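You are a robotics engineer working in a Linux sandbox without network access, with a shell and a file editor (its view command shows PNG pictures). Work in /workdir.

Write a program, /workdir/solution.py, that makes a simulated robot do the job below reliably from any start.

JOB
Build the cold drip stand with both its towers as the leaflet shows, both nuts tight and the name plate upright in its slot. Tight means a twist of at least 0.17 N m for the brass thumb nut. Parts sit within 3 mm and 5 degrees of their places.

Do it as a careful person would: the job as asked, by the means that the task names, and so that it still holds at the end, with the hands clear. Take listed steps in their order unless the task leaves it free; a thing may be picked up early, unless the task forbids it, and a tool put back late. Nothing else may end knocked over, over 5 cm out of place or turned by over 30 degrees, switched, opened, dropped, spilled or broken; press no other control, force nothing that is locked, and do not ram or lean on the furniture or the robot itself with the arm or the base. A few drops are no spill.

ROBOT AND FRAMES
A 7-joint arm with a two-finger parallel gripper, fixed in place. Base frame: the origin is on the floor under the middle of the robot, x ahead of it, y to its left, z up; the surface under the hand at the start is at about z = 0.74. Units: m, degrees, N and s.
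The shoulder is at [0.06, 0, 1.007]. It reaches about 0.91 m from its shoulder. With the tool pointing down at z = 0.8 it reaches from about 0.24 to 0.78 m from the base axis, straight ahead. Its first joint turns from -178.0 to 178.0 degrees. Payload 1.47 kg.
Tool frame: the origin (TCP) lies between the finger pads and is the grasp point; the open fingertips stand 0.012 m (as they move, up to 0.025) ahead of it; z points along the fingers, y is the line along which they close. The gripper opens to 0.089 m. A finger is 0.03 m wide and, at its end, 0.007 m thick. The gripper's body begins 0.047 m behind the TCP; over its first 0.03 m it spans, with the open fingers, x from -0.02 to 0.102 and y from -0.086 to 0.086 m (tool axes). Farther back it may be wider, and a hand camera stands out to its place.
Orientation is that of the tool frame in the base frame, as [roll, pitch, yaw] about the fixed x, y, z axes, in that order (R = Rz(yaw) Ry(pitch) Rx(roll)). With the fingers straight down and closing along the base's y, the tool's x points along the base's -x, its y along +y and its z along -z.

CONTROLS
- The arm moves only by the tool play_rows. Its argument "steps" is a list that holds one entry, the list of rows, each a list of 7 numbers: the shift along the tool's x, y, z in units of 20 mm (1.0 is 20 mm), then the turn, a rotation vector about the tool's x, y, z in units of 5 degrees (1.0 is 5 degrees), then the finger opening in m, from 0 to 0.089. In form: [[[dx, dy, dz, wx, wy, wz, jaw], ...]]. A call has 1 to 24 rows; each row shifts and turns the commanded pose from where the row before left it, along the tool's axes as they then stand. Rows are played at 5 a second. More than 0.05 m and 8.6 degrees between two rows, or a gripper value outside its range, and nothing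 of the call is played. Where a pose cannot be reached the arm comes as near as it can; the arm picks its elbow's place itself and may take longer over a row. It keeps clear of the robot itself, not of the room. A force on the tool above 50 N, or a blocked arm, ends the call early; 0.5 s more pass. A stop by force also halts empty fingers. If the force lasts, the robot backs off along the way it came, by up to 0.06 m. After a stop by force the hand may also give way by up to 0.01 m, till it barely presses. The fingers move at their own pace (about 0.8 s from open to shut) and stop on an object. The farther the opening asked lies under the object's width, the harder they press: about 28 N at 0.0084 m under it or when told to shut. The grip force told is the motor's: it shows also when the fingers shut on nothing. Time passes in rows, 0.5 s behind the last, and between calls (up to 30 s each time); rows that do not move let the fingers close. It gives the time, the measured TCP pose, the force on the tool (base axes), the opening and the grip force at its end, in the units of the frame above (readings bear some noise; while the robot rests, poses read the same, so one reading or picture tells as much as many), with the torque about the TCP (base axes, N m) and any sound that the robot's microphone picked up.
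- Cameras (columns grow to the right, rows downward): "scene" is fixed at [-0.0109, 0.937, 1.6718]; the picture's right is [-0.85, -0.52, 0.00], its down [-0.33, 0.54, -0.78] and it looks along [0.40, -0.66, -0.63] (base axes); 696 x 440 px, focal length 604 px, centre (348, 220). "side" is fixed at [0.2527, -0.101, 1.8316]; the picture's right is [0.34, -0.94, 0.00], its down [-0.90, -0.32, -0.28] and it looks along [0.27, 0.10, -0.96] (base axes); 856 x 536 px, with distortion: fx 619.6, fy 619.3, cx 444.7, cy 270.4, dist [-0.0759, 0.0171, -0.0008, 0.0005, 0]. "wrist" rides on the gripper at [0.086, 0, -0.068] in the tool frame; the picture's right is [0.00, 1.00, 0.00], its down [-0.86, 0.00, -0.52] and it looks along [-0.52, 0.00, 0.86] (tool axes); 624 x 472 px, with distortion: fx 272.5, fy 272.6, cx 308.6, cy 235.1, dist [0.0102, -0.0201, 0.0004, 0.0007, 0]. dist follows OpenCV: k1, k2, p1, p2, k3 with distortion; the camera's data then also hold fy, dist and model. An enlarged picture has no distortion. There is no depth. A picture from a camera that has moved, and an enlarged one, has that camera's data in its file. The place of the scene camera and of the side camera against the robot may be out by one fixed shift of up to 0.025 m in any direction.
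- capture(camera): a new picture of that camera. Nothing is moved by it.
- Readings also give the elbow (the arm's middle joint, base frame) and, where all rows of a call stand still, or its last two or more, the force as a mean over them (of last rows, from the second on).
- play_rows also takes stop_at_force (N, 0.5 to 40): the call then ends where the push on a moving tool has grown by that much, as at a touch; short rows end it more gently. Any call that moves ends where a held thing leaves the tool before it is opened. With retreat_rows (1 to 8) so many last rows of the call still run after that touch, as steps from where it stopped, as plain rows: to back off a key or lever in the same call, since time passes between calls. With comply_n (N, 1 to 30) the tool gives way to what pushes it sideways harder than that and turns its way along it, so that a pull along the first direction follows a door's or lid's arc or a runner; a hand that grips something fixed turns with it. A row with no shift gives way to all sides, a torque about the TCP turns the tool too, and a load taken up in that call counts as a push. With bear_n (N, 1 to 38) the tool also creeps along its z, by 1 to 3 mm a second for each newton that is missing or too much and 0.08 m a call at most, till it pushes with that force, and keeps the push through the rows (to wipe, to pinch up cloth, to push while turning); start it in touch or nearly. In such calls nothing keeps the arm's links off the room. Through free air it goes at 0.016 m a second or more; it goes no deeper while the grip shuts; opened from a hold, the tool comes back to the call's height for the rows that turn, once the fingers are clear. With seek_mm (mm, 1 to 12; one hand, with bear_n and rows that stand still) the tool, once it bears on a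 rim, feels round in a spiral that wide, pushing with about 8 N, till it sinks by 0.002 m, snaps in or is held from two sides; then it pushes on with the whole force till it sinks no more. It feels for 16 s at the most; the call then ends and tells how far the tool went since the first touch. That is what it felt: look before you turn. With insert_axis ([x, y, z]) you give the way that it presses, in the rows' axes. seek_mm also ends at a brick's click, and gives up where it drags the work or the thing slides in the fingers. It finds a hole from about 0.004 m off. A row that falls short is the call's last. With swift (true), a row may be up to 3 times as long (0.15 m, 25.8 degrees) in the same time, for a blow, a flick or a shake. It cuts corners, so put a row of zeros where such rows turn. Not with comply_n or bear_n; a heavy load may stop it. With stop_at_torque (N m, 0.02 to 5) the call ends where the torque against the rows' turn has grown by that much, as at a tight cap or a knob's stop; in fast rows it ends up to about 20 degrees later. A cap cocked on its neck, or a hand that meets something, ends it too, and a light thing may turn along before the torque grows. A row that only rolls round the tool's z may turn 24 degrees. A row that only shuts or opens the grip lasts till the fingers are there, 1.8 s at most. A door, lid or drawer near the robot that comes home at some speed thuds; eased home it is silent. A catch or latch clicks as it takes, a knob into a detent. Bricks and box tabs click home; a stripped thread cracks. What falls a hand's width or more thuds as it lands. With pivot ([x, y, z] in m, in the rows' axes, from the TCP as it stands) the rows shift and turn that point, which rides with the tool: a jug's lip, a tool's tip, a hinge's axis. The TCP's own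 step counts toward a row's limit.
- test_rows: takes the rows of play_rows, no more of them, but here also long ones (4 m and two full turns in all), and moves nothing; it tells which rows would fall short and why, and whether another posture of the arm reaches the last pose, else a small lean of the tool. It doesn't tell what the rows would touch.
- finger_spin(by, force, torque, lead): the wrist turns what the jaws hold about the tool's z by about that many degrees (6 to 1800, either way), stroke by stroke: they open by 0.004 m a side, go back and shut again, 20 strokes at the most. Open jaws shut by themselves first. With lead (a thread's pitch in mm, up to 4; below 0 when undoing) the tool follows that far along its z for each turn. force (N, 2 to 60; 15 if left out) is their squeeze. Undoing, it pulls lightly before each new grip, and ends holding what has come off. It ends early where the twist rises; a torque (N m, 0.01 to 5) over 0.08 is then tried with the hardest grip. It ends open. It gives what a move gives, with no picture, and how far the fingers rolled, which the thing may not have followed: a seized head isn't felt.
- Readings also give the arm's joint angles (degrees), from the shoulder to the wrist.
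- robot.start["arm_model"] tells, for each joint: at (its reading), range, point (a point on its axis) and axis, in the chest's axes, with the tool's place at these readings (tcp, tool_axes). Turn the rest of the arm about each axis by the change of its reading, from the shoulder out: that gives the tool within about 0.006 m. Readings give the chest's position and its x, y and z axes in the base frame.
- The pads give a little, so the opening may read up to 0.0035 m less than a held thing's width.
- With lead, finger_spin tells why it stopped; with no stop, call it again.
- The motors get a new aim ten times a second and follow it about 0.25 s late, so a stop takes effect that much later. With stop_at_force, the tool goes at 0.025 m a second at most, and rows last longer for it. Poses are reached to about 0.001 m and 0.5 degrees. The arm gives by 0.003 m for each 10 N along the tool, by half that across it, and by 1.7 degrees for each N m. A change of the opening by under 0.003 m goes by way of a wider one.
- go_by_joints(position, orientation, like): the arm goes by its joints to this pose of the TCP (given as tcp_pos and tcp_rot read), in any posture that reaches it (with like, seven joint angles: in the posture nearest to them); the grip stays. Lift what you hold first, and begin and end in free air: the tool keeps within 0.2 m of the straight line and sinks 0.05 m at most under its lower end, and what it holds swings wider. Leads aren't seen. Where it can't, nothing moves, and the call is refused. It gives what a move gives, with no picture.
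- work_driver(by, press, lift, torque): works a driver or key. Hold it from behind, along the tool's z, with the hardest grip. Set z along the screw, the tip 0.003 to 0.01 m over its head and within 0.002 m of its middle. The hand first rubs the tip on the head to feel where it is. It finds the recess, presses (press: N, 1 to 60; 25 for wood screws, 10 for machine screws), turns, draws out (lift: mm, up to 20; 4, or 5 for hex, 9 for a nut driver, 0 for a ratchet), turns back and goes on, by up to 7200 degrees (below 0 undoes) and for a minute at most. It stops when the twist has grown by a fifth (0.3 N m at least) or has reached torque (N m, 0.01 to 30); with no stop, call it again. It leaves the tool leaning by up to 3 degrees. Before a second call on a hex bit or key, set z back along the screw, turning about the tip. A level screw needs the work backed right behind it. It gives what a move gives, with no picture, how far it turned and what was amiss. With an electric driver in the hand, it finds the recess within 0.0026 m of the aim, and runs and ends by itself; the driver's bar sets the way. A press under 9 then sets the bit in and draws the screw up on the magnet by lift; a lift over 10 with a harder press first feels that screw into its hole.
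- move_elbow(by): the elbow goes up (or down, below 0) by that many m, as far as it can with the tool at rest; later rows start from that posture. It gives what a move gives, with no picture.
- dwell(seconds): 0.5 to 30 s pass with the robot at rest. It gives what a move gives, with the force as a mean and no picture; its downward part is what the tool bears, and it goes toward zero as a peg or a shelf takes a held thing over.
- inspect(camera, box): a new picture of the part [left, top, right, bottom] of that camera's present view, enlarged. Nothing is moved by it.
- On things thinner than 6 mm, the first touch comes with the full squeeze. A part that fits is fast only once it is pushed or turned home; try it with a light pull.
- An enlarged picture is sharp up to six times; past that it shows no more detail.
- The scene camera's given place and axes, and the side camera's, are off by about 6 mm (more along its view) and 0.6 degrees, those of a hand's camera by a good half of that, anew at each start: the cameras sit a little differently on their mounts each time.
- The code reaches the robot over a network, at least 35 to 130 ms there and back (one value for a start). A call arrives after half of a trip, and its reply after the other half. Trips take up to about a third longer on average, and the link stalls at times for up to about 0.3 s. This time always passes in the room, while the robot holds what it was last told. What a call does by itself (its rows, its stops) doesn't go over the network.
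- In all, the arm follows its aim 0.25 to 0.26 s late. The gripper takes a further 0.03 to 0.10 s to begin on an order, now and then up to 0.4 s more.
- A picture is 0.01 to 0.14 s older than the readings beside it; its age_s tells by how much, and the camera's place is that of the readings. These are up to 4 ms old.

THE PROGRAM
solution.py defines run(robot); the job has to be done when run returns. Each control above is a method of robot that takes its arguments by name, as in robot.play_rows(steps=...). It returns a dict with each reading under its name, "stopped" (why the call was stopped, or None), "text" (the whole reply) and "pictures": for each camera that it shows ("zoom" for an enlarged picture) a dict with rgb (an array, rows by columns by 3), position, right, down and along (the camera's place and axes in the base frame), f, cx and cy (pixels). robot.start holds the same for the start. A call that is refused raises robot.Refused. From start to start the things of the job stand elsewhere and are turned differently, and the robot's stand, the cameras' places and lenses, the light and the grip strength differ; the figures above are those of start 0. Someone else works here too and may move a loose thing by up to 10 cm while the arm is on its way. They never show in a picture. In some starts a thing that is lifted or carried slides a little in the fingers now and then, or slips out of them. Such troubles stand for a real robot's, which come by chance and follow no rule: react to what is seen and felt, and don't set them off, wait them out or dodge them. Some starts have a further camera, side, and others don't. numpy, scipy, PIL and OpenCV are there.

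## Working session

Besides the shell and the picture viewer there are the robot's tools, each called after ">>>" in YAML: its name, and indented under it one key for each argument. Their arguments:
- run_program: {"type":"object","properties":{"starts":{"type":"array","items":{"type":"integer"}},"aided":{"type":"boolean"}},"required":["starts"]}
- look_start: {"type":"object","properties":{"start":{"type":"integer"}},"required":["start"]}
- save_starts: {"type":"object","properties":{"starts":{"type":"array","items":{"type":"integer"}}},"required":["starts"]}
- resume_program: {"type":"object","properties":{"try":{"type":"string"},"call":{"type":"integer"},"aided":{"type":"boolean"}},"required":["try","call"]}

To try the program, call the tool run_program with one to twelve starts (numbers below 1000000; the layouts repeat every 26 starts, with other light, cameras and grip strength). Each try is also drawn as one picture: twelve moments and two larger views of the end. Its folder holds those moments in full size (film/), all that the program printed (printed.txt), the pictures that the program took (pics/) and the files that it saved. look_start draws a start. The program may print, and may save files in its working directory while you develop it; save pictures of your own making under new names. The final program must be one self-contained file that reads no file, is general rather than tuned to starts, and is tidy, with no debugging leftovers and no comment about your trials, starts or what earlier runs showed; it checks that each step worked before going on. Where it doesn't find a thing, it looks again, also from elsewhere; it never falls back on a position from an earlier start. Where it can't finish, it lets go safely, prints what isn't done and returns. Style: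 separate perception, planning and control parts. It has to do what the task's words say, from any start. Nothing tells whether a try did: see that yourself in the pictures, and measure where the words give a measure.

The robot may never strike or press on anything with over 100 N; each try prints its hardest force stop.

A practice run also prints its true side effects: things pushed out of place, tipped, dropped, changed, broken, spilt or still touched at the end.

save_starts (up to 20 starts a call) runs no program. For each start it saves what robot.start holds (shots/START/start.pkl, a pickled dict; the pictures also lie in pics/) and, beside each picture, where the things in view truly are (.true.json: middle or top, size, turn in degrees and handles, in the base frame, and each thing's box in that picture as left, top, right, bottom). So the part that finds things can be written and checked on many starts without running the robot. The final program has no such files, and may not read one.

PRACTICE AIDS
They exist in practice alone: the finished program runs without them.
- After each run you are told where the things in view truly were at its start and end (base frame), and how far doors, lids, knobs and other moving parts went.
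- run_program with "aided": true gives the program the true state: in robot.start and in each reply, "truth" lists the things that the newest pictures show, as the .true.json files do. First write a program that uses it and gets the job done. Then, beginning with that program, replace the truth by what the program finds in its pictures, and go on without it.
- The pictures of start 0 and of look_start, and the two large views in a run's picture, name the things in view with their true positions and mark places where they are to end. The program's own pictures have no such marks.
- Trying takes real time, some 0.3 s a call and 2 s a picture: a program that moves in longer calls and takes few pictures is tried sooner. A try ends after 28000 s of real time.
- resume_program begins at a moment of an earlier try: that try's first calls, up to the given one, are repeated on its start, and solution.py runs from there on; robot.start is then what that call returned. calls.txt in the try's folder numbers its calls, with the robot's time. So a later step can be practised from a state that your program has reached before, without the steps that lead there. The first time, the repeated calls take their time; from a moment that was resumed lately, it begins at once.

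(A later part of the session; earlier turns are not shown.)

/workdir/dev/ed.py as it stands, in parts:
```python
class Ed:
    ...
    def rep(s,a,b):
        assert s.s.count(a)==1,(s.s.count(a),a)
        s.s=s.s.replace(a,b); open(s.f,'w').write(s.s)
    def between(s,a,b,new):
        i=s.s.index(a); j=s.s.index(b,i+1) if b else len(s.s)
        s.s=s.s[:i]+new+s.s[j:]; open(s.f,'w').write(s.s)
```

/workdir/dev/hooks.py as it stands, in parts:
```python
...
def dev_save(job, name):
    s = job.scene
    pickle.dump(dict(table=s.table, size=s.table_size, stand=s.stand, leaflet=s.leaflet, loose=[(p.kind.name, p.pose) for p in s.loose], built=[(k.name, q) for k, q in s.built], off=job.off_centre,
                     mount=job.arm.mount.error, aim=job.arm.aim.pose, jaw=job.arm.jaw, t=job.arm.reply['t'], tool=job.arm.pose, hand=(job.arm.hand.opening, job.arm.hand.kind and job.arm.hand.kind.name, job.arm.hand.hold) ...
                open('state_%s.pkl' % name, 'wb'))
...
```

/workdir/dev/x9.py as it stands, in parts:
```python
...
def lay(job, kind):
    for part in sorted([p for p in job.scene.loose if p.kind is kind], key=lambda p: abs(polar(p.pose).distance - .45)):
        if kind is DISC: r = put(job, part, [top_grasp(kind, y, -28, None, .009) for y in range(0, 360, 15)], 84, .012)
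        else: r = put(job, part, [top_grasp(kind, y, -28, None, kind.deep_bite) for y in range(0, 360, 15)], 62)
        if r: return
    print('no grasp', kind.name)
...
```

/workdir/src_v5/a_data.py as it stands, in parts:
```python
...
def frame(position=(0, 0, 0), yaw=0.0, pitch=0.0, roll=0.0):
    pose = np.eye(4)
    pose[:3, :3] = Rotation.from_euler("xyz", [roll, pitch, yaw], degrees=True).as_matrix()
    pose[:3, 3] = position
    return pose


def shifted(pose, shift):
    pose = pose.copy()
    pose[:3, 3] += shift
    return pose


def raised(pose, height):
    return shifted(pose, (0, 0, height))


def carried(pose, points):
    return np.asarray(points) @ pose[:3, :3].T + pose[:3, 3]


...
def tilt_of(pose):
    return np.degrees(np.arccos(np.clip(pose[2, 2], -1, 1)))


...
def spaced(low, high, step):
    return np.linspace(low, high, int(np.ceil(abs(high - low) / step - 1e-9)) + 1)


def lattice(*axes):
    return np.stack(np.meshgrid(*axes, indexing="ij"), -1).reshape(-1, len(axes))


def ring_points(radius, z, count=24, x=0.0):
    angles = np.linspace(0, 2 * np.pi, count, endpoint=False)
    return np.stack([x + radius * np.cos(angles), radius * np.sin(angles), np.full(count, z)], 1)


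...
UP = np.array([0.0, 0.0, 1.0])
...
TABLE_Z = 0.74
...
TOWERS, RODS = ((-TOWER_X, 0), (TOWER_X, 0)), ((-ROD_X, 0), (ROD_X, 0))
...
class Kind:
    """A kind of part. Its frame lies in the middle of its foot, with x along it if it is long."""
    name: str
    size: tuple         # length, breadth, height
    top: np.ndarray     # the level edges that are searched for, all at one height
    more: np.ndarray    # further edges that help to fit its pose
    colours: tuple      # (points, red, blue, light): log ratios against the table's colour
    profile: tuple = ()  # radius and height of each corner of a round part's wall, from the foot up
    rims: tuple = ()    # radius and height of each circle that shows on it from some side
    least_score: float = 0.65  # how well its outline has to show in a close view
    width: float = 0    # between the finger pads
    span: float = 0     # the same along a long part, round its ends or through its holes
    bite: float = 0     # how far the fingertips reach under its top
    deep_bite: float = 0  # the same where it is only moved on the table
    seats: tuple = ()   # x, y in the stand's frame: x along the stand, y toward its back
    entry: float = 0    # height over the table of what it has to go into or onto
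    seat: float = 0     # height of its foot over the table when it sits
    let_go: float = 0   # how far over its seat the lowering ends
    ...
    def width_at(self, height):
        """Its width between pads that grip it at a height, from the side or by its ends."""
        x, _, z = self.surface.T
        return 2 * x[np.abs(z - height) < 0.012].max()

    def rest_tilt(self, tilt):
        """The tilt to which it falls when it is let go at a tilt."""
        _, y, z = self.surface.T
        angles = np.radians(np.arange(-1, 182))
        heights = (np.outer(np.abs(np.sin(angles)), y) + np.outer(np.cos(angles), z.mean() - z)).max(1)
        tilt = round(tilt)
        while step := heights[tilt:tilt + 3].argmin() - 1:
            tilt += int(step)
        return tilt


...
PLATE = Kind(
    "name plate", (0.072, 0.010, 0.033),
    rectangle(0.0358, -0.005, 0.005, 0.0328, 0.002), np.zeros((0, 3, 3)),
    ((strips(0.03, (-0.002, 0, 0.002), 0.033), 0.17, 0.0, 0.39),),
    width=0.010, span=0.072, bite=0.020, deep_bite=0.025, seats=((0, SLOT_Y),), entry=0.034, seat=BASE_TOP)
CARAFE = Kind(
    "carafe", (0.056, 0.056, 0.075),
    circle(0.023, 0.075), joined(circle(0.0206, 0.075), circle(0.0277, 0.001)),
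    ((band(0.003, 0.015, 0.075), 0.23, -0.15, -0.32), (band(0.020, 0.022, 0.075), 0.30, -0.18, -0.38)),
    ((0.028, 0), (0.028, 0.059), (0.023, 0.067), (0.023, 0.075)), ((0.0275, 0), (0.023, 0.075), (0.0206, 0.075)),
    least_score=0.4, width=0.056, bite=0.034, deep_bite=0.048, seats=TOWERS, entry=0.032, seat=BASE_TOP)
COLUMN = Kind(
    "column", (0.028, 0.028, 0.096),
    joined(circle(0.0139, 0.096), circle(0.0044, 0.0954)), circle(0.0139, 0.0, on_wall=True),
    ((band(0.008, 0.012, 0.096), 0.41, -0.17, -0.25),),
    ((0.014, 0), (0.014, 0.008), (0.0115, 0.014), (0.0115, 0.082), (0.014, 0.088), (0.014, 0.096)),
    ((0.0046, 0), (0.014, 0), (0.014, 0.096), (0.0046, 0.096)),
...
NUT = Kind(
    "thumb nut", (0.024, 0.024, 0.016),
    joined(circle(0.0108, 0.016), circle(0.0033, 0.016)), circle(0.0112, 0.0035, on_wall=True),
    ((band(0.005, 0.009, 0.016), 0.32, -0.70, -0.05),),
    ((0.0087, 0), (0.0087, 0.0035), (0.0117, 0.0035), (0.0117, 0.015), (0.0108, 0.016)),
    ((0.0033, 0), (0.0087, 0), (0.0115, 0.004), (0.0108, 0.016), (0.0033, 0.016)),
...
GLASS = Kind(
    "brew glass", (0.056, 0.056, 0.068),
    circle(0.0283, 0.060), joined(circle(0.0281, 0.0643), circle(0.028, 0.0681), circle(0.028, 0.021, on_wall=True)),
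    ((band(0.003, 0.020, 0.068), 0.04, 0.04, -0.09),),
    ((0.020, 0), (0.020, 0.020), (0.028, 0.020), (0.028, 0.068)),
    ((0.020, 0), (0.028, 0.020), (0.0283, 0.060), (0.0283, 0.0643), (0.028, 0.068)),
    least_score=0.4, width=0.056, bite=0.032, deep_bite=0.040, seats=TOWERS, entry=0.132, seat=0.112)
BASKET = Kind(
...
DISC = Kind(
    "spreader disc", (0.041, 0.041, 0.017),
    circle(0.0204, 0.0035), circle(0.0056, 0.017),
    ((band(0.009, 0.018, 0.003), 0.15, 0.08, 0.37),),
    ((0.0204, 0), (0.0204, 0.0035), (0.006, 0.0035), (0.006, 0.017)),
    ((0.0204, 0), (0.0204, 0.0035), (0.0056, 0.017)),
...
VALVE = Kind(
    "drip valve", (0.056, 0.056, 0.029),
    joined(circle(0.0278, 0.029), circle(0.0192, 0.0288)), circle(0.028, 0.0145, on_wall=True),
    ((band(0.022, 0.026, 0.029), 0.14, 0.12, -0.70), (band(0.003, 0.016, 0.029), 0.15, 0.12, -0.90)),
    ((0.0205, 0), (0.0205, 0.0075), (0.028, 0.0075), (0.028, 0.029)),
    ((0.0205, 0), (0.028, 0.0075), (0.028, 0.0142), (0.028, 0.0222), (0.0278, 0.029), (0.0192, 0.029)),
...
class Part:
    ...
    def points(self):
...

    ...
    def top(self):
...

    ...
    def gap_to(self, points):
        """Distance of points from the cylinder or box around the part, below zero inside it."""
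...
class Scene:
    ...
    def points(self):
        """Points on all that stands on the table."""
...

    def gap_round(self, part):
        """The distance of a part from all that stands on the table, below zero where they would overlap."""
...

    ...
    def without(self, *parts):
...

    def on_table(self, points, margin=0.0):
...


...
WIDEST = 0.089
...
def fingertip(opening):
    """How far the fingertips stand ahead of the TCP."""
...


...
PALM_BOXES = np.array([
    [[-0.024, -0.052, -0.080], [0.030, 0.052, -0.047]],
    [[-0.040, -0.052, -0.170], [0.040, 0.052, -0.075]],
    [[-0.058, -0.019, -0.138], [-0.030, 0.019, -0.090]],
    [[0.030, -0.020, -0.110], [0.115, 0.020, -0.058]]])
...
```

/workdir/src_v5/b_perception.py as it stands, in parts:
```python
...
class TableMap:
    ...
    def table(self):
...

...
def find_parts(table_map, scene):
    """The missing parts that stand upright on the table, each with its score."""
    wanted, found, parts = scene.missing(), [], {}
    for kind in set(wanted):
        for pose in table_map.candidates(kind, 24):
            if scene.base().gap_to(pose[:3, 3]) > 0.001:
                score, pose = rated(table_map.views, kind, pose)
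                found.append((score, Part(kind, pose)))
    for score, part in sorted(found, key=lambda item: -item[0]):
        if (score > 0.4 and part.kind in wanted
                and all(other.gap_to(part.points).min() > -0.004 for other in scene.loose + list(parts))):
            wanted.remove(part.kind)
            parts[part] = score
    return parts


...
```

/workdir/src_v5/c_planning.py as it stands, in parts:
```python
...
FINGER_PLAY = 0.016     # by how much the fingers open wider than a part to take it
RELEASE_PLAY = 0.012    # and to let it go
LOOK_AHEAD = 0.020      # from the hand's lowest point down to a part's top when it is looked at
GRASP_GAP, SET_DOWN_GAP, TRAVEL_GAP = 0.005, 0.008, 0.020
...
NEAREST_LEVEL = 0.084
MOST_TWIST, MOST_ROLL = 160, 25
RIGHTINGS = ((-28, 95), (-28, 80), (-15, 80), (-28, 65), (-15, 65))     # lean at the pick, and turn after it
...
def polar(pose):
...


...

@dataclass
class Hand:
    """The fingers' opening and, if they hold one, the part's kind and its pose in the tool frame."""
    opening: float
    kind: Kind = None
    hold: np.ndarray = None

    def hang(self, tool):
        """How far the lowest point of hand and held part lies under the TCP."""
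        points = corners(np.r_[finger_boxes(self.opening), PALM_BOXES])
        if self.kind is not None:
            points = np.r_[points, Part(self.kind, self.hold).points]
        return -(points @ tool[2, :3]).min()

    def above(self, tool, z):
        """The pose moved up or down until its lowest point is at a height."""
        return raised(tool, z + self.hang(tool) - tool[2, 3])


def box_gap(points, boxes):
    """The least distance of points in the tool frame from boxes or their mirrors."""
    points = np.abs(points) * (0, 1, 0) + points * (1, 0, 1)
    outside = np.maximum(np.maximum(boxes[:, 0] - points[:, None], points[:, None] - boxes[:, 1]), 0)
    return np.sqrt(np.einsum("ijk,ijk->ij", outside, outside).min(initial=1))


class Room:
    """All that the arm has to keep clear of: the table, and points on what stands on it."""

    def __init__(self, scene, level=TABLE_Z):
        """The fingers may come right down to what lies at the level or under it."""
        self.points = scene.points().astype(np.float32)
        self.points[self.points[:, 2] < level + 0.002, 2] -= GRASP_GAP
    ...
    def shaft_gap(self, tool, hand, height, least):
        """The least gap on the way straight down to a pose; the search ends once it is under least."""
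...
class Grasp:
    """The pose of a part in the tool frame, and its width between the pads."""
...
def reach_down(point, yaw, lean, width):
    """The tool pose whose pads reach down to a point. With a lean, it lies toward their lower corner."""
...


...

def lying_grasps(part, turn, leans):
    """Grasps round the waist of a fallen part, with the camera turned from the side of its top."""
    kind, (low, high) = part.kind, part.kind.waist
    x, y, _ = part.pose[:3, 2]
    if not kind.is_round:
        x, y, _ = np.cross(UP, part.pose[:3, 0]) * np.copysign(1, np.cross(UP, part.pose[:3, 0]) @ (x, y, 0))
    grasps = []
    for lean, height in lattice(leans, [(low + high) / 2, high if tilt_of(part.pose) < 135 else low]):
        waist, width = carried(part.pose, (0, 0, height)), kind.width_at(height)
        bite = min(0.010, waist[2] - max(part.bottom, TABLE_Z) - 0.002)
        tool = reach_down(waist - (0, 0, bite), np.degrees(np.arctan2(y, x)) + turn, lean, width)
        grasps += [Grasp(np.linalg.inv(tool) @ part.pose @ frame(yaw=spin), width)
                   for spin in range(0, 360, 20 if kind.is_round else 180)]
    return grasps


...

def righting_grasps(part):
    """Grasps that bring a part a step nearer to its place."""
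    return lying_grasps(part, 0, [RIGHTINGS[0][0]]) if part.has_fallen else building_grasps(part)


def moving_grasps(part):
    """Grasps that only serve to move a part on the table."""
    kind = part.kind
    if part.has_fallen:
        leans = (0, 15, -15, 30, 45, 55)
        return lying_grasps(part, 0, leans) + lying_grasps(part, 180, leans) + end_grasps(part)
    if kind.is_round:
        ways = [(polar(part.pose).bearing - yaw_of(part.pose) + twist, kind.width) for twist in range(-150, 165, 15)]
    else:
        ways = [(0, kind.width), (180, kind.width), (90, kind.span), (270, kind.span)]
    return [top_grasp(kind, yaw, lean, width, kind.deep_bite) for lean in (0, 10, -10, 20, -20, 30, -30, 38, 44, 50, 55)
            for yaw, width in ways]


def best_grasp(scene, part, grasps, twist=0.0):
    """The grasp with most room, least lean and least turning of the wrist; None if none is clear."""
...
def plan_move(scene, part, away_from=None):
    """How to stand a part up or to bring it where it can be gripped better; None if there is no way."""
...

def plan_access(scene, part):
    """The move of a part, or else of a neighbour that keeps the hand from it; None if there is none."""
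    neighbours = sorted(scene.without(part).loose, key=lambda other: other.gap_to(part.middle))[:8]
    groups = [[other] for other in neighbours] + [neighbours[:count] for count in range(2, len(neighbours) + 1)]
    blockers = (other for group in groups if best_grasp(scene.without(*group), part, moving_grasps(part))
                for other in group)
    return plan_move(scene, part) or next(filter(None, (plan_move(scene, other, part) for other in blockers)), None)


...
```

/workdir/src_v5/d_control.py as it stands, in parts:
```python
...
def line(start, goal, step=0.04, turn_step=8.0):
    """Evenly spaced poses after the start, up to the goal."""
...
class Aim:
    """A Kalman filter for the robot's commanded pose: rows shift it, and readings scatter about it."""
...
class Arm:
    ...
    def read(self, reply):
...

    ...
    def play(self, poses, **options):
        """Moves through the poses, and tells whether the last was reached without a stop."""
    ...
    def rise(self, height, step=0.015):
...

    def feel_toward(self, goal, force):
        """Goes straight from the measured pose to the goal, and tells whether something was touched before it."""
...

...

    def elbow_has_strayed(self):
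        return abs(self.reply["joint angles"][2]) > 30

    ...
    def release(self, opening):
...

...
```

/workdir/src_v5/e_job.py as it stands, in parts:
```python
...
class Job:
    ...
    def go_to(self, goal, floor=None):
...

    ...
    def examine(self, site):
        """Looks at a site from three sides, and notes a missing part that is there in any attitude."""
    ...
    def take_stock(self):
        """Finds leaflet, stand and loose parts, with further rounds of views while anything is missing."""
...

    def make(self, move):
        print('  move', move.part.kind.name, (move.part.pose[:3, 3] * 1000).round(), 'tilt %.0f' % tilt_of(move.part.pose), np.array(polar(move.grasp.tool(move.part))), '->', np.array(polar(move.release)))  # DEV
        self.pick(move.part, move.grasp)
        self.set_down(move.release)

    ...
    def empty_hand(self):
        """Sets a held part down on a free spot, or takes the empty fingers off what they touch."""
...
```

```bash
cd /workdir; cat > /tmp/e1.py <<'E'
exec(open('/workdir/dev/ed.py').read())
e=Ed('c_planning.py')
e.between('def lying_grasps(','def righting_grasps(','''def lying_grasps(part, turn, leans, spins=(0,)):
    """Grasps round the waist of a fallen part, with the camera turned from the side of its top.

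    A spin swings the hand round the part's axis, so that one finger comes nearer to the table.
    """
    kind, (low, high) = part.kind, part.kind.waist
    x, y, _ = part.pose[:3, 2]
    if not kind.is_round:
        x, y, _ = np.cross(UP, part.pose[:3, 0]) * np.copysign(1, np.cross(UP, part.pose[:3, 0]) @ (x, y, 0))
    grasps = []
    for lean, height, spin in lattice(leans, [(low + high) / 2, high if tilt_of(part.pose) < 135 else low], spins):
        waist, width = carried(part.pose, (0, 0, height)), kind.width_at(height)
        dip = (width + 2 * FINGER_PLAY) / 2 * abs(np.sin(np.radians(spin))) * np.hypot(x, y)
        bite = min(0.010, waist[2] - max(part.bottom, TABLE_Z) - 0.002 - dip)
        tool = reach_down(waist - (0, 0, bite), np.degrees(np.arctan2(y, x)) + turn, lean, width)
        if bite > 0.002:
            grasps.append(Grasp(np.linalg.inv(tool) @ part.pose @ frame(yaw=spin), width))
    return grasps


def end_grasps(part):
    """Grasps of a fallen part between its foot and its top, from any side of its axis."""
    kind = part.kind
    if kind.height > WIDEST - RELEASE_PLAY:
        return []
    reach = frame((0, 0, -fingertip(kind.height) + 0.003))
    return [Grasp(np.linalg.inv(frame((0, 0, kind.height / 2), spin, roll=roll) @ reach), kind.height)
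            for spin in range(0, 360, 5) for roll in (90, -90)]


''')
e.rep('''        leans = (0, 15, -15, 30, 45, 55)
        return lying_grasps(part, 0, leans) + lying_grasps(part, 180, leans) + end_grasps(part)''',
'''        leans, spins = (0, 15, -15, 30, -30, 45, 55), (0, 8, -8, 16, -16, 24, -24, 30, -30) if kind.is_round else (0,)
        return lying_grasps(part, 0, leans, spins) + lying_grasps(part, 180, leans, spins) + end_grasps(part)''')
e.rep('MOST_TWIST, MOST_ROLL = 160, 25','MOST_TWIST, MOST_ROLL = 160, 35')
e.rep('for lean in (0, 10, -10, 20, -20, 30, -30, 38, 44, 50, 55)','for lean in (0, 10, -10, 20, -20, 25, -25, 30, -30, 38, 44, 50, 55)')
E
cat dev/ed.py; python3 /tmp/e1.py; F=$(tail -1 /tmp/mc0.txt); time python3 dev/p43.py $F | sed 's/np.float[0-9]*//g' > /tmp/mc1.txt; head -1 /tmp/mc1.txt;  sed '1d;$d' /tmp/mc1.txt | sort -k2,3 | awk '{printf "%s; ", $0}' | sed 's/\.0//g'
```

```text
class Ed:
    def __init__(s,f): s.f='/workdir/src/'+f; s.s=open(s.f).read()
    def rep(s,a,b):
        assert s.s.count(a)==1,(s.s.count(a),a)
        s.s=s.s.replace(a,b); open(s.f,'w').write(s.s)
    def between(s,a,b,new):
        i=s.s.index(a); j=s.s.index(b,i+1) if b else len(s.s)
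        s.s=s.s[:i]+new+s.s[j:]; open(s.f,'w').write(s.s)
Counter({None: 50, 'Move': 25, 'Move-other': 4}) max s 8
249 brew glass 180 0.69 [208, 232] 9 3; 337 brew glass 90 0.74 [226, 283] 8 3; 915 carafe 0 0.8 [154, 274] 2 3; 1028 carafe 90 0.9 [-249, 301] 2 2; 1290 carafe 90 0.87 [-181, 285] 2 2; 373 carafe 90 0.89 [-238, 292] 1 2; 590 carafe 90 0.88 [471, 194] 2 3; 1060 column 90 0.83 [305, 248] 4 1; 1184 column 90 0.48 [-93, -94] 3 4; 200 column 90 0.44 [-146, -79] 3 2; 429 column 90 0.82 [217, 266] 4 1; 593 column 90 0.54 [-51, 68] 3 4; 691 column 90 0.89 [-247, 306] 3 1; 714 column 90 0.76 [-222, 178] 4 2; 739 column 90 0.8 [-237, 209] 4 2; 761 column 90 0.5 [155, -45] 3 3; 547 drip valve 0 0.92 [-506, 169] 14 1; 736 drip valve 90 0.89 [-531, 94] 15 1; 1379 filter basket 83 0.61 [-37, 78] 10 7; 1128 name plate 0 0.61 [-28, 68] 0 1; 1342 name plate 90 0.35 [21, -111] 0 1; 1354 name plate 90 0.37 [-44, -108] 0 1; 576 name plate 90 0.59 [-20, 64] 0 1; 718 name plate 0 0.4 [-59, -84] 0 1; 1167 spreader disc 138 0.59 [69, 64] 12 6; 140 spreader disc 138 0.48 [-108, -93] 12 5; 330 spreader disc 138 0.67 [8, 135] 12 3; 333 spreader disc 138 0.53 [87, 70] 13 5; 353 spreader disc 138 0.49 [-157, 5] 12 3; 441 spreader disc 138 0.67 [169, -12] 12 4; 52 spreader disc 138 0.43 [155, 22] 13 4; 874 spreader disc 138 0.48 [-153, -8] 12 6; 896 spreader disc 138 0.65 [71, 122] 12 5; 1104 tank lid 0 0.88 [-317, 293] 19 0; 169 tank lid 90 0.62 [-24, 96] 19 1; 234 tank lid 90 0.61 [44, 83] 18 1; 315 tank lid 151 0.67 [68, 85] 19 0; 439 tank lid 90 0.59 [31, 60] 19 0; 883 tank lid 90 0.88 [-349, 275] 19 0; 1005 thumb nut 90 0.54 [-42, 69] 7 4; 104 thumb nut 180 0.42 [148, -42] 7 8; 1111 thumb nut 90 0.59 [140, 55] 7 3; 1212 thumb nut 90 0.65 [-15, 76] 6 4; 1295 thumb nut 90 0.44 [75, -84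] 7 5; 437 thumb nut 90 0.61 [80, 71] 6 5; 486 thumb nut 90 0.6 [109, 65] 7 5; 639 thumb nut 90 0.49 [145, -41] 6 5; 674 thumb nut 90 0.55 [-147, 19] 6 5; 981 thumb nut 90 0.61 [-19, 66] 6 5; 1245 water tank 90 0.89 [-314, 279] 16 1; 
real	1m23.614s
user	2m42.069s
sys	0m0.104s
```

```bash
cd /workdir; cat > /tmp/e2.py <<'E'
exec(open('/workdir/dev/ed.py').read())
e=Ed('c_planning.py')
e.rep('''def plan_access(scene, part):''','''@dataclass
class Drag:
    """A part, the tool pose at which the shut fingers bear on its top, and the shift by which they draw it."""
    part: Part
    touch: np.ndarray
    shift: np.ndarray


def plan_drag(scene, part):
    """How to draw a part along the table to where it can be gripped; None if there is no way."""
    others, hand = scene.without(part), Hand(0.0)
    room, crest = Room(others), part.points[part.points[:, 2] > part.top - 0.001]

    def touches(shift):
        point = crest[np.linalg.norm(crest - crest.mean(0) - 0.2 * shift, axis=1).argmin()]
        for lean, twist in lattice((0, 15, -15, 30, -30, 45, 60), range(-150, 165, 30)):
            tool = reach_down(point, polar(frame(point)).bearing + twist, lean, 0.0)
            if (box_gap(carried(np.linalg.inv(tool), part.points), PALM_BOXES) > GRASP_GAP
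                    and all(room.shaft_gap(pose, hand, 0.05, GRASP_GAP) >= GRASP_GAP for pose in (tool, shifted(tool, shift)))):
                yield Drag(part, tool, shift)

    def is_helpful(shift):
        way = [Part(part.kind, shifted(part.pose, share * shift)) for share in spaced(0, 1, 0.25)]
        gaps = [others.gap_round(moved) for moved in way]
        return (scene.on_table(way[-1].points, 0.02).all() and min(gaps) > min(gaps[0], 0) - 0.001
                and best_grasp(others, way[-1], moving_grasps(way[-1])))

    shifts = np.concatenate([ring_points(length, 0, 8) for length in (0.03, 0.06, 0.09)])
    return next((drag for shift in filter(is_helpful, shifts) for drag in touches(shift)), None)


def plan_access(scene, part):''')
e.rep('''    return plan_move(scene, part) or next(filter(None, (plan_move(scene, other, part) for other in blockers)), None)''',
'''    moves = (plan_move(scene, other, part) for other in blockers)
    return plan_move(scene, part) or next(filter(None, moves), None) or plan_drag(scene, part)''')
E
python3 /tmp/e2.py; F=$(tail -1 /tmp/mc1.txt); time timeout 570 python3 dev/p43.py $F | sed 's/np.float[0-9]*//g' > /tmp/mc2.txt; head -1 /tmp/mc2.txt;  sed '1d;$d' /tmp/mc2.txt | sort -k2,3 | awk '{printf "%s; ", $0}' | sed 's/\.0//g'
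```

```text
Counter({'Drag': 36, None: 14}) max s 12
1028 carafe 90 0.9 [-249, 301] 2 5; 1290 carafe 90 0.87 [-181, 285] 2 6; 373 carafe 90 0.89 [-238, 292] 1 6; 691 column 90 0.89 [-247, 306] 3 3; 547 drip valve 0 0.92 [-506, 169] 14 5; 1167 spreader disc 138 0.59 [69, 64] 12 12; 330 spreader disc 138 0.67 [8, 135] 12 7; 1104 tank lid 0 0.88 [-317, 293] 19 4; 315 tank lid 151 0.67 [68, 85] 19 5; 439 tank lid 90 0.59 [31, 60] 19 8; 883 tank lid 90 0.88 [-349, 275] 19 4; 1212 thumb nut 90 0.65 [-15, 76] 6 8; 981 thumb nut 90 0.61 [-19, 66] 6 9; 1245 water tank 90 0.89 [-314, 279] 16 5; 
real	2m1.115s
user	3m54.448s
sys	0m0.078s
```

```bash
cd /workdir; cat dev/x9.py; cat dev/hooks.py; cat build.py; cat dev/callno.py
```

```text
def put(job, part, gs, lean, drop=0.001):
    scene, arm, kind = job.scene, job.arm, part.kind
    g = best_grasp(scene, part, gs)
    if not g: return None
    others = scene.without(part); room = Room(others); hand = Hand(g.opening, kind, g.hold)
    half = np.array(scene.table_size) / 2
    spots = carried(scene.table, lattice(spaced(-half[0], half[0], 0.02), spaced(-half[1], half[1], 0.02), [0]))
    d = np.linalg.norm(spots[:, :2] - SHOULDER[:2], axis=1)
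    spots = spots[scene.on_table(spots, .10) & (d > .36) & (d < .62)]
    space = np.min([o.gap_to(spots) for o in others.known()], 0)
    spots = spots[space > .05]
    for spot in spots[np.argsort(np.linalg.norm(spots - part.middle, axis=1))]:
        for twist in (70, -110, 110, -70):
            tool = tool_pose(spot, polar(frame(spot)).bearing + twist, lean)
            tool = hand.above(shifted(tool, spot - Part(kind, tool @ hand.hold).middle), TABLE_Z + drop)
            if room.shaft_gap(raised(tool, .008), hand, .09, .008) >= .008:
                job.pick(part, g); job.set_down(tool)
                print('LAID', kind.name, scene.loose[-1].middle * 1000, 'tilt %.0f' % tilt_of(scene.loose[-1].pose))
                return scene.loose[-1]
def lay(job, kind):
    for part in sorted([p for p in job.scene.loose if p.kind is kind], key=lambda p: abs(polar(p.pose).distance - .45)):
        if kind is DISC: r = put(job, part, [top_grasp(kind, y, -28, None, .009) for y in range(0, 360, 15)], 84, .012)
        else: r = put(job, part, [top_grasp(kind, y, -28, None, kind.deep_bite) for y in range(0, 360, 15)], 62)
        if r: return
    print('no grasp', kind.name)
def topple(job):
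    scene, arm = job.scene, job.arm
    plate = next(p for p in scene.loose if p.kind is PLATE); room = Room(scene.without(plate)); best = []
    for side in (1, -1):
        for yaw in (0, 180):
            a, b = (Hand(0).above(plate.pose @ tool_pose((0, side * y, 0), yaw), TABLE_Z + .025) for y in (-.028, .012))
            if abs(polar(a).twist) < 150 and in_reach(raised(a, .08)):
                fall = Part(PLATE, plate.pose @ frame((0, side * .03, 0)))
                best.append((min([room.gap(t, Hand(0)) for t in (a, b)] + [fall.gap_to(room.points).min() - .012]), a, b))
    gap, a, b = max(best, key=lambda x: x[0], default=(0, 0, 0))
    if gap < .005: return print('no grasp plate', gap)
    arm.jaw = arm.hand.opening = 0.0
    job.go_to(raised(a, .03)); arm.feel_toward(a, 5); arm.feel_toward(b, 8); arm.rise(.05); print('LAID plate')
    plate.pose = plate.pose @ frame(roll=90)
_sink = Job.sink
DROPS = []
def _sink2(job, seat):
    kind = job.arm.hand.kind
    if kind in job.drops and kind not in DROPS:
        DROPS.append(kind); print('LAID over seat', kind.name)
        job.arm.release(job.arm.opening + RELEASE_PLAY); raise Mishap('let go on purpose')
    return _sink(job, seat)
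Job.sink = _sink2
_inst = Job.install
def _inst2(job, kind, seat):
    if kind is TANK: raise SystemExit
    _inst(job, kind, seat)
Job.install = _inst2
def run(robot):
    job = Job(robot); job.take_stock(); dev_save(job, 'up')
    key = int(job.scene.loose[0].pose[0, 3] * 1e5) % 3
    job.drops = [(PLATE, SHELF, DISC), (COLUMN, NUT, BASKET), (CARAFE, SHELF, GLASS)][key]
    for act in (lambda: topple(job), lambda: lay(job, DISC), lambda: lay(job, NUT)):
        try: act()
        except Mishap as m: print('MISHAP', m); job.empty_hand()
    dev_save(job, 'mlaid'); print('RECOVER')
    job.scene.loose = [p for p in job.scene.loose if not p.has_fallen]
    for stage in (job.build, job.withdraw):
        try: stage()
        except (Mishap, robot.Refused, SystemExit) as reason: print(f"Stopped: {reason}.")
    print('left', [k.name for k, _ in job.scene.left_to_do()]); print('=' * 1100)

import pickle, time, sys
np.set_printoptions(suppress=True, precision=2, linewidth=200)
DEV_CALLS, DEV_STATE, DEV_SKIP, DEV_STOP = [0], None, True, [99]
def dev_shot(arm, picture):
    DEV_CALLS[0] += 1
    d = dict({k: v for k, v in picture.items() if k != 'rgb'}, tool=arm.pose, width=arm.opening, t=arm.reply['t'], mount=arm.mount.error.copy(),
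             tag=sys._getframe(2).f_code.co_name, kind=arm.hand.kind and arm.hand.kind.name, hold=arm.hand.hold, truth=arm.reply.get('truth'),
             png=cv2.imencode('.png', picture['rgb'][..., ::-1])[1])
    with open('shots.pk', 'ab') as f: pickle.dump(d, f)
    print('   shot', DEV_CALLS[0] - 1)
def dev_move(arm, batch, options):
    r = arm.reply
    print('   %-11s t%.0f n%d' % (sys._getframe(2).f_code.co_name, r['t'], len(batch)), (arm.pose[:3, 3] * 1000).round(1), 'err', ((arm.pose[:3, 3] - batch[-1][:3, 3]) * 1000).round(1),
          'F', r['ft_force'], 'w %.1f/%.0f' % (r['gripper_width'] * 1000, r['grip_force']), 'J3 %.0f J7 %.0f' % (r['joint angles'][2], r['joint angles'][6]), (r['stopped'] or '')[:70], r.get('sound') or '')
def dev_save(job, name):
    s = job.scene
    pickle.dump(dict(table=s.table, size=s.table_size, stand=s.stand, leaflet=s.leaflet, loose=[(p.kind.name, p.pose) for p in s.loose], built=[(k.name, q) for k, q in s.built], off=job.off_centre,
                     mount=job.arm.mount.error, aim=job.arm.aim.pose, jaw=job.arm.jaw, t=job.arm.reply['t'], tool=job.arm.pose, hand=(job.arm.hand.opening, job.arm.hand.kind and job.arm.hand.kind.name, job.arm.hand.hold)),
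                open('state_%s.pkl' % name, 'wb'))
DEV_MISHAPS = []
def dev_mishap(job, step, mishap):
    DEV_MISHAPS.append(step); dev_save(job, 'm%d' % len(DEV_MISHAPS))
    print('!! mishap m%d t %.1f' % (len(DEV_MISHAPS), job.arm.reply['t']))
    if str(mishap).startswith('no ') or DEV_MISHAPS.count(step) > 3 or len(DEV_MISHAPS) > 7: raise mishap
def _wrap():
    install, stock, clear, init = Job.install, Job.take_stock, Job.clear_the_way, Job.__init__
    def _install(job, kind, seat):
        n = len(job.scene.built)
        print('== step', n, kind.name, 't', job.arm.reply['t'], 'cpu %.0f' % time.process_time()); dev_save(job, '%d%s' % (n, 'r' * sum(step == (kind, seat) for step in DEV_MISHAPS)))
        if DEV_STOP[0] == 0: raise RuntimeError('test over')
        install(job, kind, seat); DEV_STOP[0] -= 1
    def _init(job, robot):
        if DEV_STATE is None: return init(job, robot)
        d = min((pickle.loads(x) for x in DEV_STATE), key=lambda d: abs(d['t'] - robot.start['t']) + 1000 * np.linalg.norm(d['tool'][:3, 3] - robot.start['tcp_pos'])); K = {k.name: k for k in LEAFLET_ORDER}; K[None] = None
        job.arm = Arm(robot); job.off_centre = d.get('off', {})
        job.scene = Scene(d['table'], d['size'], d['stand'], d['leaflet'], [Part(K[n], p) for n, p in d['loose']], [(K[n], q) for n, q in d['built']])
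        o, k, h = d.get('hand', (d['jaw'], None, None))
        job.arm.mount.error = d['mount']; job.arm.aim = Aim(d['aim']); job.arm.jaw = d['jaw']; job.arm.hand = Hand(o, K[k], h)
        job.skip = DEV_RESUME
    def _stock(job):
        if getattr(job, 'skip', None) == 'step': return
        if getattr(job, 'skip', None) == 'mishap': job.skip = None; job.empty_hand()
        stock(job)
    def _clear(job):
        if getattr(job, 'skip', None) == 'step': job.skip = None; return
        clear(job)
    Job.install, Job.take_stock, Job.clear_the_way, Job.__init__ = _install, _stock, _clear, _init
_wrap()
"""build.py | build.py dev [state=FILE] [extra=FILE] [spin=1]"""
import sys,glob,re
text=''.join(open(f).read() for f in sorted(glob.glob('/workdir/src/[a-e]_*.py')))
opt=dict(a.split('=') for a in sys.argv[2:])
if len(sys.argv)>1 and sys.argv[1]=='dev':
    text+=open('/workdir/dev/hooks.py').read()
    if 'state' in opt:
        text+='DEV_STATE = %r\nDEV_RESUME = %r\n'%([open(f,'rb').read() for f in opt['state'].split(',')],'mishap' if 'state_m' in opt['state'] else 'step')
    if 'stop' in opt: text+='DEV_STOP = [%s]\n'%opt['stop']
    if 'spin' in opt: text+='DEV_SKIP = False\n'
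    if 'extra' in opt: text+=open(opt['extra']).read()
else:
    text=''.join(l for l in text.splitlines(True) if not l.rstrip().endswith('# DEV'))
compile(text,'solution.py','exec')
open('/workdir/solution.py','w').write(text)
import sys,pickle
run=sys.argv[1]
for n in sys.argv[2:]:
    t=pickle.load(open(f'/workdir/runs/{run}/state_{n}.pkl','rb'))['t']
    print(n,t,[l.strip() for l in open(f'/workdir/runs/{run}/calls.txt') if l[0].isdigit() and abs(float(l.split()[1])-t)<.35])
```

```bash
cd /workdir; cat > /tmp/e3.py <<'E'
exec(open('/workdir/dev/ed.py').read())
e=Ed('b_perception.py')
e.rep('''                and all(other.gap_to(part.points).min() > -0.004 for other in scene.loose + list(parts))):''',
'''                and all(other.gap_to(np.r_[part.points, [part.middle]]).min() > -0.004
                        for other in scene.loose + list(parts))):''')
e=Ed('a_data.py')
e.rep('''    least_score: float = 0.65''','''    balance: float = 0  # height of its centre of mass, where that isn't the middle of its surface
    least_score: float = 0.65''')
e.rep('np.outer(np.cos(angles), z.mean() - z)','np.outer(np.cos(angles), (self.balance or z.mean()) - z)')
e.rep('least_score=0.4, width=0.056, bite=0.032, deep_bite=0.040, seats=TOWERS, entry=0.132','balance=0.028, least_score=0.4, width=0.056, bite=0.032, deep_bite=0.040, seats=TOWERS, entry=0.132')
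e=Ed('d_control.py')
e.rep('''    def elbow_has_strayed(self):''','''    def wipe(self, shift, force):
        """Moves level by the shift, and keeps bearing down on what the fingers touch."""
        self.play(line(self.aim.pose, shifted(self.aim.pose, shift), 0.003), bear_n=force,
                  insert_axis=(-UP @ self.pose[:3, :3]).tolist())
        self.aim = Aim(self.pose)

    def elbow_has_strayed(self):''')
e=Ed('e_job.py')
e.rep('''    def make(self, move):
''','''    def drag(self, drag):
        """Draws a part along the table under the shut fingers, and looks where it has got to."""
        arm, part = self.arm, drag.part
        print('  drag', part.kind.name, (part.middle * 1000).round(), 'tilt %.0f' % tilt_of(part.pose), np.array(polar(drag.touch)), 'by', drag.shift * 1000)  # DEV
        arm.release(0.0)
        self.go_to(raised(drag.touch, LOOK_AHEAD))
        if arm.feel_toward(raised(drag.touch, -0.004), 3):
            arm.wipe(drag.shift, 3)
        arm.rise(part.top + LOOK_AHEAD - drag.touch[2, 3] + 0.01)
        self.scene.loose.remove(part)
        self.examine(part.middle + drag.shift / 2)

    def make(self, move):
        if isinstance(move, Drag):
            return self.drag(move)
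''')
E
python3 /tmp/e3.py; python3 - <<'E'
exec(open('/workdir/dev/lib.py').read())
t=[GLASS.rest_tilt(a) for a in range(181)]; print([(t[0],0)]+[(b,i+1) for i,(a,b) in enumerate(zip(t,t[1:])) if a!=b])
E
sed -n 1,27p dev/x9.py > dev/x11.py; cat >> dev/x11.py <<'E'
def try_drag(job, part, angles, lean):
    scene = job.scene; others = scene.without(part); room = Room(others); hand = Hand(0.0)
    head = np.degrees(np.arctan2(part.pose[1, 2], part.pose[0, 2])) if part.has_fallen else 0
    crest = part.points[part.points[:, 2] > part.top - 0.001]
    for a in angles:
        shift = carried(frame(yaw=head + a), (.04, 0, 0)); far = Part(part.kind, shifted(part.pose, 1.3 * shift))
        if others.gap_round(far) < .01 or not scene.on_table(far.points, .06).all(): continue
        point = crest[np.linalg.norm(crest - crest.mean(0) - 0.2 * shift, axis=1).argmin()]
        for turn in (180, 0, 90, -90):
            tool = reach_down(point, head + a + turn, lean, 0.0)
            if abs(polar(tool).twist) < 150 and all(room.shaft_gap(p, hand, .05, .005) >= .005 for p in (tool, shifted(tool, shift))):
                before = list(others.loose); job.drag(Drag(part, tool, shift))
                new = [p for p in scene.loose if p not in before]
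                if not new: print('RESULT', part.kind.name, 'lost'); return None
                d = carried(frame(yaw=-head - a), new[0].middle - part.middle) * 1000
                print('RESULT', part.kind.name, 'tilt %.0f->%.0f' % (tilt_of(part.pose), tilt_of(new[0].pose)), 'angle', a, 'turn', turn, 'lean', lean, 'moved', d[:2].round())
                return new[0]
    print('RESULT', part.kind.name, 'no room'); return part
def run(robot):
    job = Job(robot); job.take_stock(); dev_save(job, 'up')
    key = int(job.scene.loose[0].pose[0, 3] * 1e5) % 2
    for kind in [(COLUMN, NUT, DISC), (COLUMN, NUT, DISC, CARAFE)][1]:
        try:
            n = list(job.scene.loose); lay(job, kind); part = job.scene.loose[-1]
            if part in n: continue
            job.scene.loose.remove(part); job.examine(part.middle); part = job.scene.loose[-1]
            for angles, lean in (((90, -90), 25), ((0, 180), 25), ((45, -45, 135, -135), 0)):
                part = part and try_drag(job, part, angles, lean)
        except Mishap as m: print('MISHAP', m); job.empty_hand()
    for kind in (NUT, PLATE, VALVE):
        for part in [p for p in job.scene.loose if p.kind is kind and not p.has_fallen and .3 < polar(p.pose).distance < .7][:1]:
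            try: try_drag(job, part, range(0, 360, 45), 25)
            except Mishap as m: print('MISHAP', m); job.empty_hand()
    print('=' * 2100)
E
python3 build.py dev extra=dev/x11.py
```

```text
[(0, 0), (69, 36), (90, 75), (180, 146)]
Traceback (most recent call last):
  File "/workdir/build.py", line 14, in <module>
    compile(text,'solution.py','exec')
    ~~~~~~~^^^^^^^^^^^^^^^^^^^^^^^^^^^
  File "solution.py", line 2103
    def try_drag(job, part, angles, lean):
    ^^^
IndentationError: expected an indented block after function definition on line 2102
```

>>> run_program:
  starts: [8,9]
  aided: true

```text
start 8: the program ran to its end; ended at 921 s after 465 calls; force stops 0; side effects: none; picture: runs/032_start8/film.png
truly, at the start (base frame, m): amber carafe middle [0.12, 0.386, 0.777], turned -95.0 degrees; wooden column middle [0.155, 0.471, 0.788], turned -27.0 degrees; clear brew glass middle [0.121, 0.708, 0.774], turned 31.0 degrees; steel filter basket middle [0.371, 0.568, 0.762], turned -59.0 degrees; white spreader disc middle [0.242, 0.579, 0.748], turned -150.0 degrees; black drip valve middle [0.121, 0.539, 0.754], turned 71.0 degrees; blue water tank middle [0.322, 0.664, 0.769], turned -101.0 degrees; wooden tank lid middle [0.338, 0.783, 0.752], turned 11.0 degrees; amber carafe middle [0.569, 0.405, 0.777], turned 47.0 degrees; wooden column middle [0.751, 0.362, 0.788], turned -164.0 degrees; clear brew glass middle [0.684, 0.193, 0.774], turned -77.0 degrees; steel filter basket middle [0.489, 0.478, 0.762], turned -111.0 degrees; white spreader disc middle [0.746, 0.275, 0.748], turned 80.0 degrees; black drip valve middle [0.539, 0.059, 0.754], turned -25.0 degrees; blue water tank middle [0.62, 0.273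, 0.769], turned 53.0 degrees; wooden tank lid middle [0.468, 0.147, 0.752], turned -174.0 degrees
truly, at the end (base frame, m): amber carafe middle [0.452, 0.35, 0.801], turned 15.0 degrees; wooden column middle [0.345, 0.455, 0.812], turned -67.0 degrees; clear brew glass middle [0.452, 0.349, 0.886], turned -101.0 degrees; steel filter basket middle [0.453, 0.349, 0.906], turned -150.0 degrees; white spreader disc middle [0.392, 0.409, 0.916], turned 179.0 degrees; black drip valve middle [0.392, 0.411, 0.935], turned 30.0 degrees; blue water tank middle [0.452, 0.349, 0.971], turned 149.0 degrees; wooden tank lid middle [0.452, 0.349, 1.005], turned 71.0 degrees; amber carafe middle [0.392, 0.409, 0.801], turned -124.0 degrees; wooden column middle [0.498, 0.303, 0.812], turned -112.0 degrees; clear brew glass middle [0.392, 0.41, 0.886], turned -127.0 degrees; steel filter basket middle [0.392, 0.41, 0.906], turned -162.0 degrees; white spreader disc middle [0.454, 0.35, 0.916], turned -170.0 degrees; black drip valve middle [0.453, 0.349, 0.935], turned 13.0 degrees; blue water tank middle [0.392, 0.41, 0.971], turned 72.0 degrees; wooden tank lid middle [0.392, 0.409, 1.005], turned -154.0 degrees
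The stand is built.

start 9: the program ran to its end; ended at 983 s after 493 calls; force stops 0; side effects: none; picture: runs/032_start9/film.png
truly, at the start (base frame, m): amber carafe middle [0.726, -0.13, 0.777], turned 49.0 degrees; wooden column middle [0.762, -0.26, 0.788], turned 33.0 degrees; clear brew glass middle [0.574, 0.08, 0.774], turned 65.0 degrees; steel filter basket middle [0.66, 0.123, 0.762], turned 151.0 degrees; white spreader disc middle [0.581, -0.386, 0.748], turned -115.0 degrees; black drip valve middle [0.855, 0.024, 0.754], turned 165.0 degrees; blue water tank middle [0.868, -0.244, 0.769], turned -162.0 degrees; wooden tank lid middle [0.629, -0.154, 0.752], turned 49.0 degrees; amber carafe middle [0.291, -0.687, 0.777], turned 137.0 degrees; wooden column middle [0.285, -0.329, 0.788], turned -35.0 degrees; clear brew glass middle [0.217, -0.477, 0.774], turned 169.0 degrees; steel filter basket middle [0.644, -0.315, 0.762], turned -59.0 degrees; white spreader disc middle [0.39, -0.575, 0.748], turned 110.0 degrees; black drip valve middle [0.164, -0.362, 0.754], turned 0.0 degrees; blue water tank middle [0.342, -0.487, 0.769], turned 144.0 degrees; wooden tank lid middle [0.487, -0.456, 0.752], turned 37.0 degrees
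truly, at the end (base frame, m): amber carafe middle [0.516, -0.287, 0.801], turned -151.0 degrees; wooden column middle [0.409, -0.393, 0.812], turned -69.0 degrees; clear brew glass middle [0.455, -0.346, 0.886], turned 24.0 degrees; steel filter basket middle [0.455, -0.346, 0.906], turned 84.0 degrees; white spreader disc middle [0.515, -0.286, 0.916], turned -118.0 degrees; black drip valve middle [0.454, -0.346, 0.935], turned -155.0 degrees; blue water tank middle [0.454, -0.345, 0.971], turned -102.0 degrees; wooden tank lid middle [0.515, -0.285, 1.005], turned 19.0 degrees; amber carafe middle [0.455, -0.346, 0.801], turned -102.0 degrees; wooden column middle [0.562, -0.24, 0.812], turned -24.0 degrees; clear brew glass middle [0.516, -0.286, 0.886], turned -91.0 degrees; steel filter basket middle [0.515, -0.286, 0.906], turned -108.0 degrees; white spreader disc middle [0.454, -0.346, 0.916], turned 79.0 degrees; black drip valve middle [0.515, -0.285, 0.935], turned 30.0 degrees; blue water tank middle [0.515, -0.284, 0.971], turned -176.0 degrees; wooden tank lid middle [0.454, -0.346, 1.005], turned 52.0 degrees
Looking again: the filter basket isn't where it was.
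The stand is built.
```

```bash
cd /workdir; sed -i '/^def topple(job):$/d' dev/x11.py; python3 build.py dev extra=dev/x11.py && echo built
```

```text
built
```

>>> run_program:
  starts: [8,9]
  aided: true

```text
start 8: the program crashed; ended at 258 s after 116 calls; force stops 0; side effects: drip spreader0 is still touched; picture: runs/033_start8/film.png
truly, at the start (base frame, m): amber carafe middle [0.12, 0.386, 0.777], turned -95.0 degrees; wooden column middle [0.155, 0.471, 0.788], turned -27.0 degrees; clear brew glass middle [0.121, 0.708, 0.774], turned 31.0 degrees; steel filter basket middle [0.371, 0.568, 0.762], turned -59.0 degrees; white spreader disc middle [0.242, 0.579, 0.748], turned -150.0 degrees; black drip valve middle [0.121, 0.539, 0.754], turned 71.0 degrees; blue water tank middle [0.322, 0.664, 0.769], turned -101.0 degrees; wooden tank lid middle [0.338, 0.783, 0.752], turned 11.0 degrees; amber carafe middle [0.569, 0.405, 0.777], turned 47.0 degrees; wooden column middle [0.751, 0.362, 0.788], turned -164.0 degrees; clear brew glass middle [0.684, 0.193, 0.774], turned -77.0 degrees; steel filter basket middle [0.489, 0.478, 0.762], turned -111.0 degrees; white spreader disc middle [0.746, 0.275, 0.748], turned 80.0 degrees; black drip valve middle [0.539, 0.059, 0.754], turned -25.0 degrees; blue water tank middle [0.62, 0.273, 0.769], turned 53.0 degrees; wooden tank lid middle [0.468, 0.147, 0.752], turned -174.0 degrees
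truly, at the end (base frame, m): amber carafe middle [0.12, 0.386, 0.777], turned -95.0 degrees; wooden column middle [0.091, 0.463, 0.753], turned -116.0 degrees; clear brew glass middle [0.121, 0.708, 0.774], turned 31.0 degrees; steel filter basket middle [0.371, 0.568, 0.762], turned -59.0 degrees; white spreader disc middle [0.186, 0.608, 0.878], turned 158.0 degrees; black drip valve middle [0.121, 0.539, 0.754], turned 71.0 degrees; blue water tank middle [0.322, 0.664, 0.769], turned -101.0 degrees; wooden tank lid middle [0.338, 0.783, 0.752], turned 11.0 degrees; amber carafe middle [0.569, 0.405, 0.777], turned 47.0 degrees; wooden column middle [0.751, 0.362, 0.788], turned -164.0 degrees; clear brew glass middle [0.684, 0.193, 0.774], turned -77.0 degrees; steel filter basket middle [0.489, 0.478, 0.762], turned -111.0 degrees; white spreader disc middle [0.746, 0.275, 0.748], turned 80.0 degrees; black drip valve middle [0.539, 0.059, 0.754], turned -25.0 degrees; blue water tank middle [0.62, 0.273, 0.769], turned 53.0 degrees; wooden tank lid middle [0.468, 0.147, 0.752], turned -174.0 degrees
 J3 -54 J7 15  
   travel      t253 n13 [146.5 593.2 884.2] err [-0.6 -1.9 58.9] F [-0.8, 0.4, -0.1] w 12.7/23 J3 -22 J7 -67  
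MISHAP the arm didn't get where it was going (None)
   travel      t258 n24 [189.4 591.3 901.9] err [-7.5  2.4  1.6] F [0.3, 0.8, 0.1] w 12.7/23 J3 92 J7 -175  
Traceback (most recent call last):
  File "solution.py", line 2125, in run
    n = list(job.scene.loose); lay(job, kind); part = job.scene.loose[-1]
                               ~~~^^^^^^^^^^^
  File "solution.py", line 2098, in lay
    if kind is DISC: r = put(job, part, [top_grasp(kind, y, -28, None, .009) for y in range(0, 360, 15)], 84, .012)
                         ~~~^^^^^^^^^^^^^^^^^^^^^^^^^^^^^^^^^^^^^^^^^^^^^^^^^^^^^^^^^^^^^^^^^^^^^^^^^^^^^^^^^^^^^^^
  File "solution.py", line 2093, in put
    job.pick(part, g); job.set_down(tool)
                       ~~~~~~~~~~~~^^^^^^
  File "solution.py", line 1800, in set_down
    self.go_to(raised(release, 0.025))
    ~~~~~~~~~~^^^^^^^^^^^^^^^^^^^^^^^^
  File "solution.py", line 1669, in go_to
    self.follow_route(goal, floor)
    ~~~~~~~~~~~~~~~~~^^^^^^^^^^^^^
  File "solution.py", line 1679, in follow_route
    arm.travel(legs)
    ~~~~~~~~~~^^^^^^
  File "solution.py", line 1558, in travel
    raise Mishap(f"the arm didn't get where it was going ({self.reply['stopped']})")
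<run_path>.Mishap: the arm didn't get where it was going (None)

During handling of the above exception, another exception occurred:

Traceback (most recent call last):
  File "solution.py", line 2130, in run
    except Mishap as m: print('MISHAP', m); job.empty_hand()
                                            ~~~~~~~~~~~~~~^^
  File "solution.py", line 1859, in empty_hand
    self.set_down(release)
    ~~~~~~~~~~~~~^^^^^^^^^
  File "solution.py", line 1800, in set_down
    self.go_to(raised(release, 0.025))
    ~~~~~~~~~~^^^^^^^^^^^^^^^^^^^^^^^^
  File "solution.py", line 1669, in go_to
    self.follow_route(goal, floor)
    ~~~~~~~~~~~~~~~~~^^^^^^^^^^^^^
  File "solution.py", line 1679, in follow_route
    arm.travel(legs)
    ~~~~~~~~~~^^^^^^
  File "solution.py", line 1558, in travel
    raise Mishap(f"the arm didn't get where it was going ({self.reply['stopped']})")
<run_path>.Mishap: the arm didn't get where it was going (None)

start 9: the program ran to its end; ended at 633 s after 290 calls; force stops 0; side effects: none; picture: runs/033_start9/film.png
truly, at the start (base frame, m): amber carafe middle [0.726, -0.13, 0.777], turned 49.0 degrees; wooden column middle [0.762, -0.26, 0.788], turned 33.0 degrees; clear brew glass middle [0.574, 0.08, 0.774], turned 65.0 degrees; steel filter basket middle [0.66, 0.123, 0.762], turned 151.0 degrees; white spreader disc middle [0.581, -0.386, 0.748], turned -115.0 degrees; black drip valve middle [0.855, 0.024, 0.754], turned 165.0 degrees; blue water tank middle [0.868, -0.244, 0.769], turned -162.0 degrees; wooden tank lid middle [0.629, -0.154, 0.752], turned 49.0 degrees; amber carafe middle [0.291, -0.687, 0.777], turned 137.0 degrees; wooden column middle [0.285, -0.329, 0.788], turned -35.0 degrees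; clear brew glass middle [0.217, -0.477, 0.774], turned 169.0 degrees; steel filter basket middle [0.644, -0.315, 0.762], turned -59.0 degrees; white spreader disc middle [0.39, -0.575, 0.748], turned 110.0 degrees; black drip valve middle [0.164, -0.362, 0.754], turned 0.0 degrees; blue water tank middle [0.342, -0.487, 0.769], turned 144.0 degrees; wooden tank lid middle [0.487, -0.456, 0.752], turned 37.0 degrees
truly, at the end (base frame, m): amber carafe middle [0.651, -0.065, 0.768], turned 12.0 degrees; wooden column middle [0.762, -0.26, 0.788], turned 33.0 degrees; clear brew glass middle [0.574, 0.08, 0.774], turned 65.0 degrees; steel filter basket middle [0.66, 0.123, 0.762], turned 151.0 degrees; white spreader disc middle [0.498, -0.124, 0.748], turned 7.0 degrees; black drip valve middle [0.855, 0.024, 0.754], turned 165.0 degrees; blue water tank middle [0.868, -0.244, 0.769], turned -162.0 degrees; wooden tank lid middle [0.629, -0.154, 0.752], turned 49.0 degrees; amber carafe middle [0.291, -0.687, 0.777], turned 137.0 degrees; wooden column middle [0.286, -0.362, 0.753], turned -36.0 degrees; clear brew glass middle [0.217, -0.477, 0.774], turned 169.0 degrees; steel filter basket middle [0.644, -0.315, 0.762], turned -59.0 degrees; white spreader disc middle [0.39, -0.575, 0.748], turned 110.0 degrees; black drip valve middle [0.173, -0.353, 0.754], turned -7.0 degrees; blue water tank middle [0.342, -0.487, 0.769], turned 144.0 degrees; wooden tank lid middle [0.487, -0.456, 0.752], turned 37.0 degrees
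    t632 n13 [ 184.4 -361.9  940.6] err [-0.1  0.5  0.6] F [-0.6, -0.1, -0.4] w 88.2/0 J3 -12 J7 -87  
   shot 65
    patches drip valve [([0.1720000058412552, -0.35100001096725464], 0.69)]
    lying drip valve [ 184.5 -362.4  754.5] 0.78/0 [ 172. -353.  754.]
    lying drip valve [ 172.  -351.2  754.5] 0.77/0 [ 173. -353.  754.]
RESULT drip valve tilt 0->0 angle 0 turn 180 lean 25 moved [8. 9.]
=================================================================================================================================================================================================================================================================================================================================================================================================================================================================================================================================================================================================================================================================================================================================================================================================================================================================================================================================================================================================================================================================================================================================================================================================================================================================================================================================================================================================================================================================================================================================================================================================================================================================================================================================================================================================================================================================================================================================================================================================================================================================================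===================================================================================================
```

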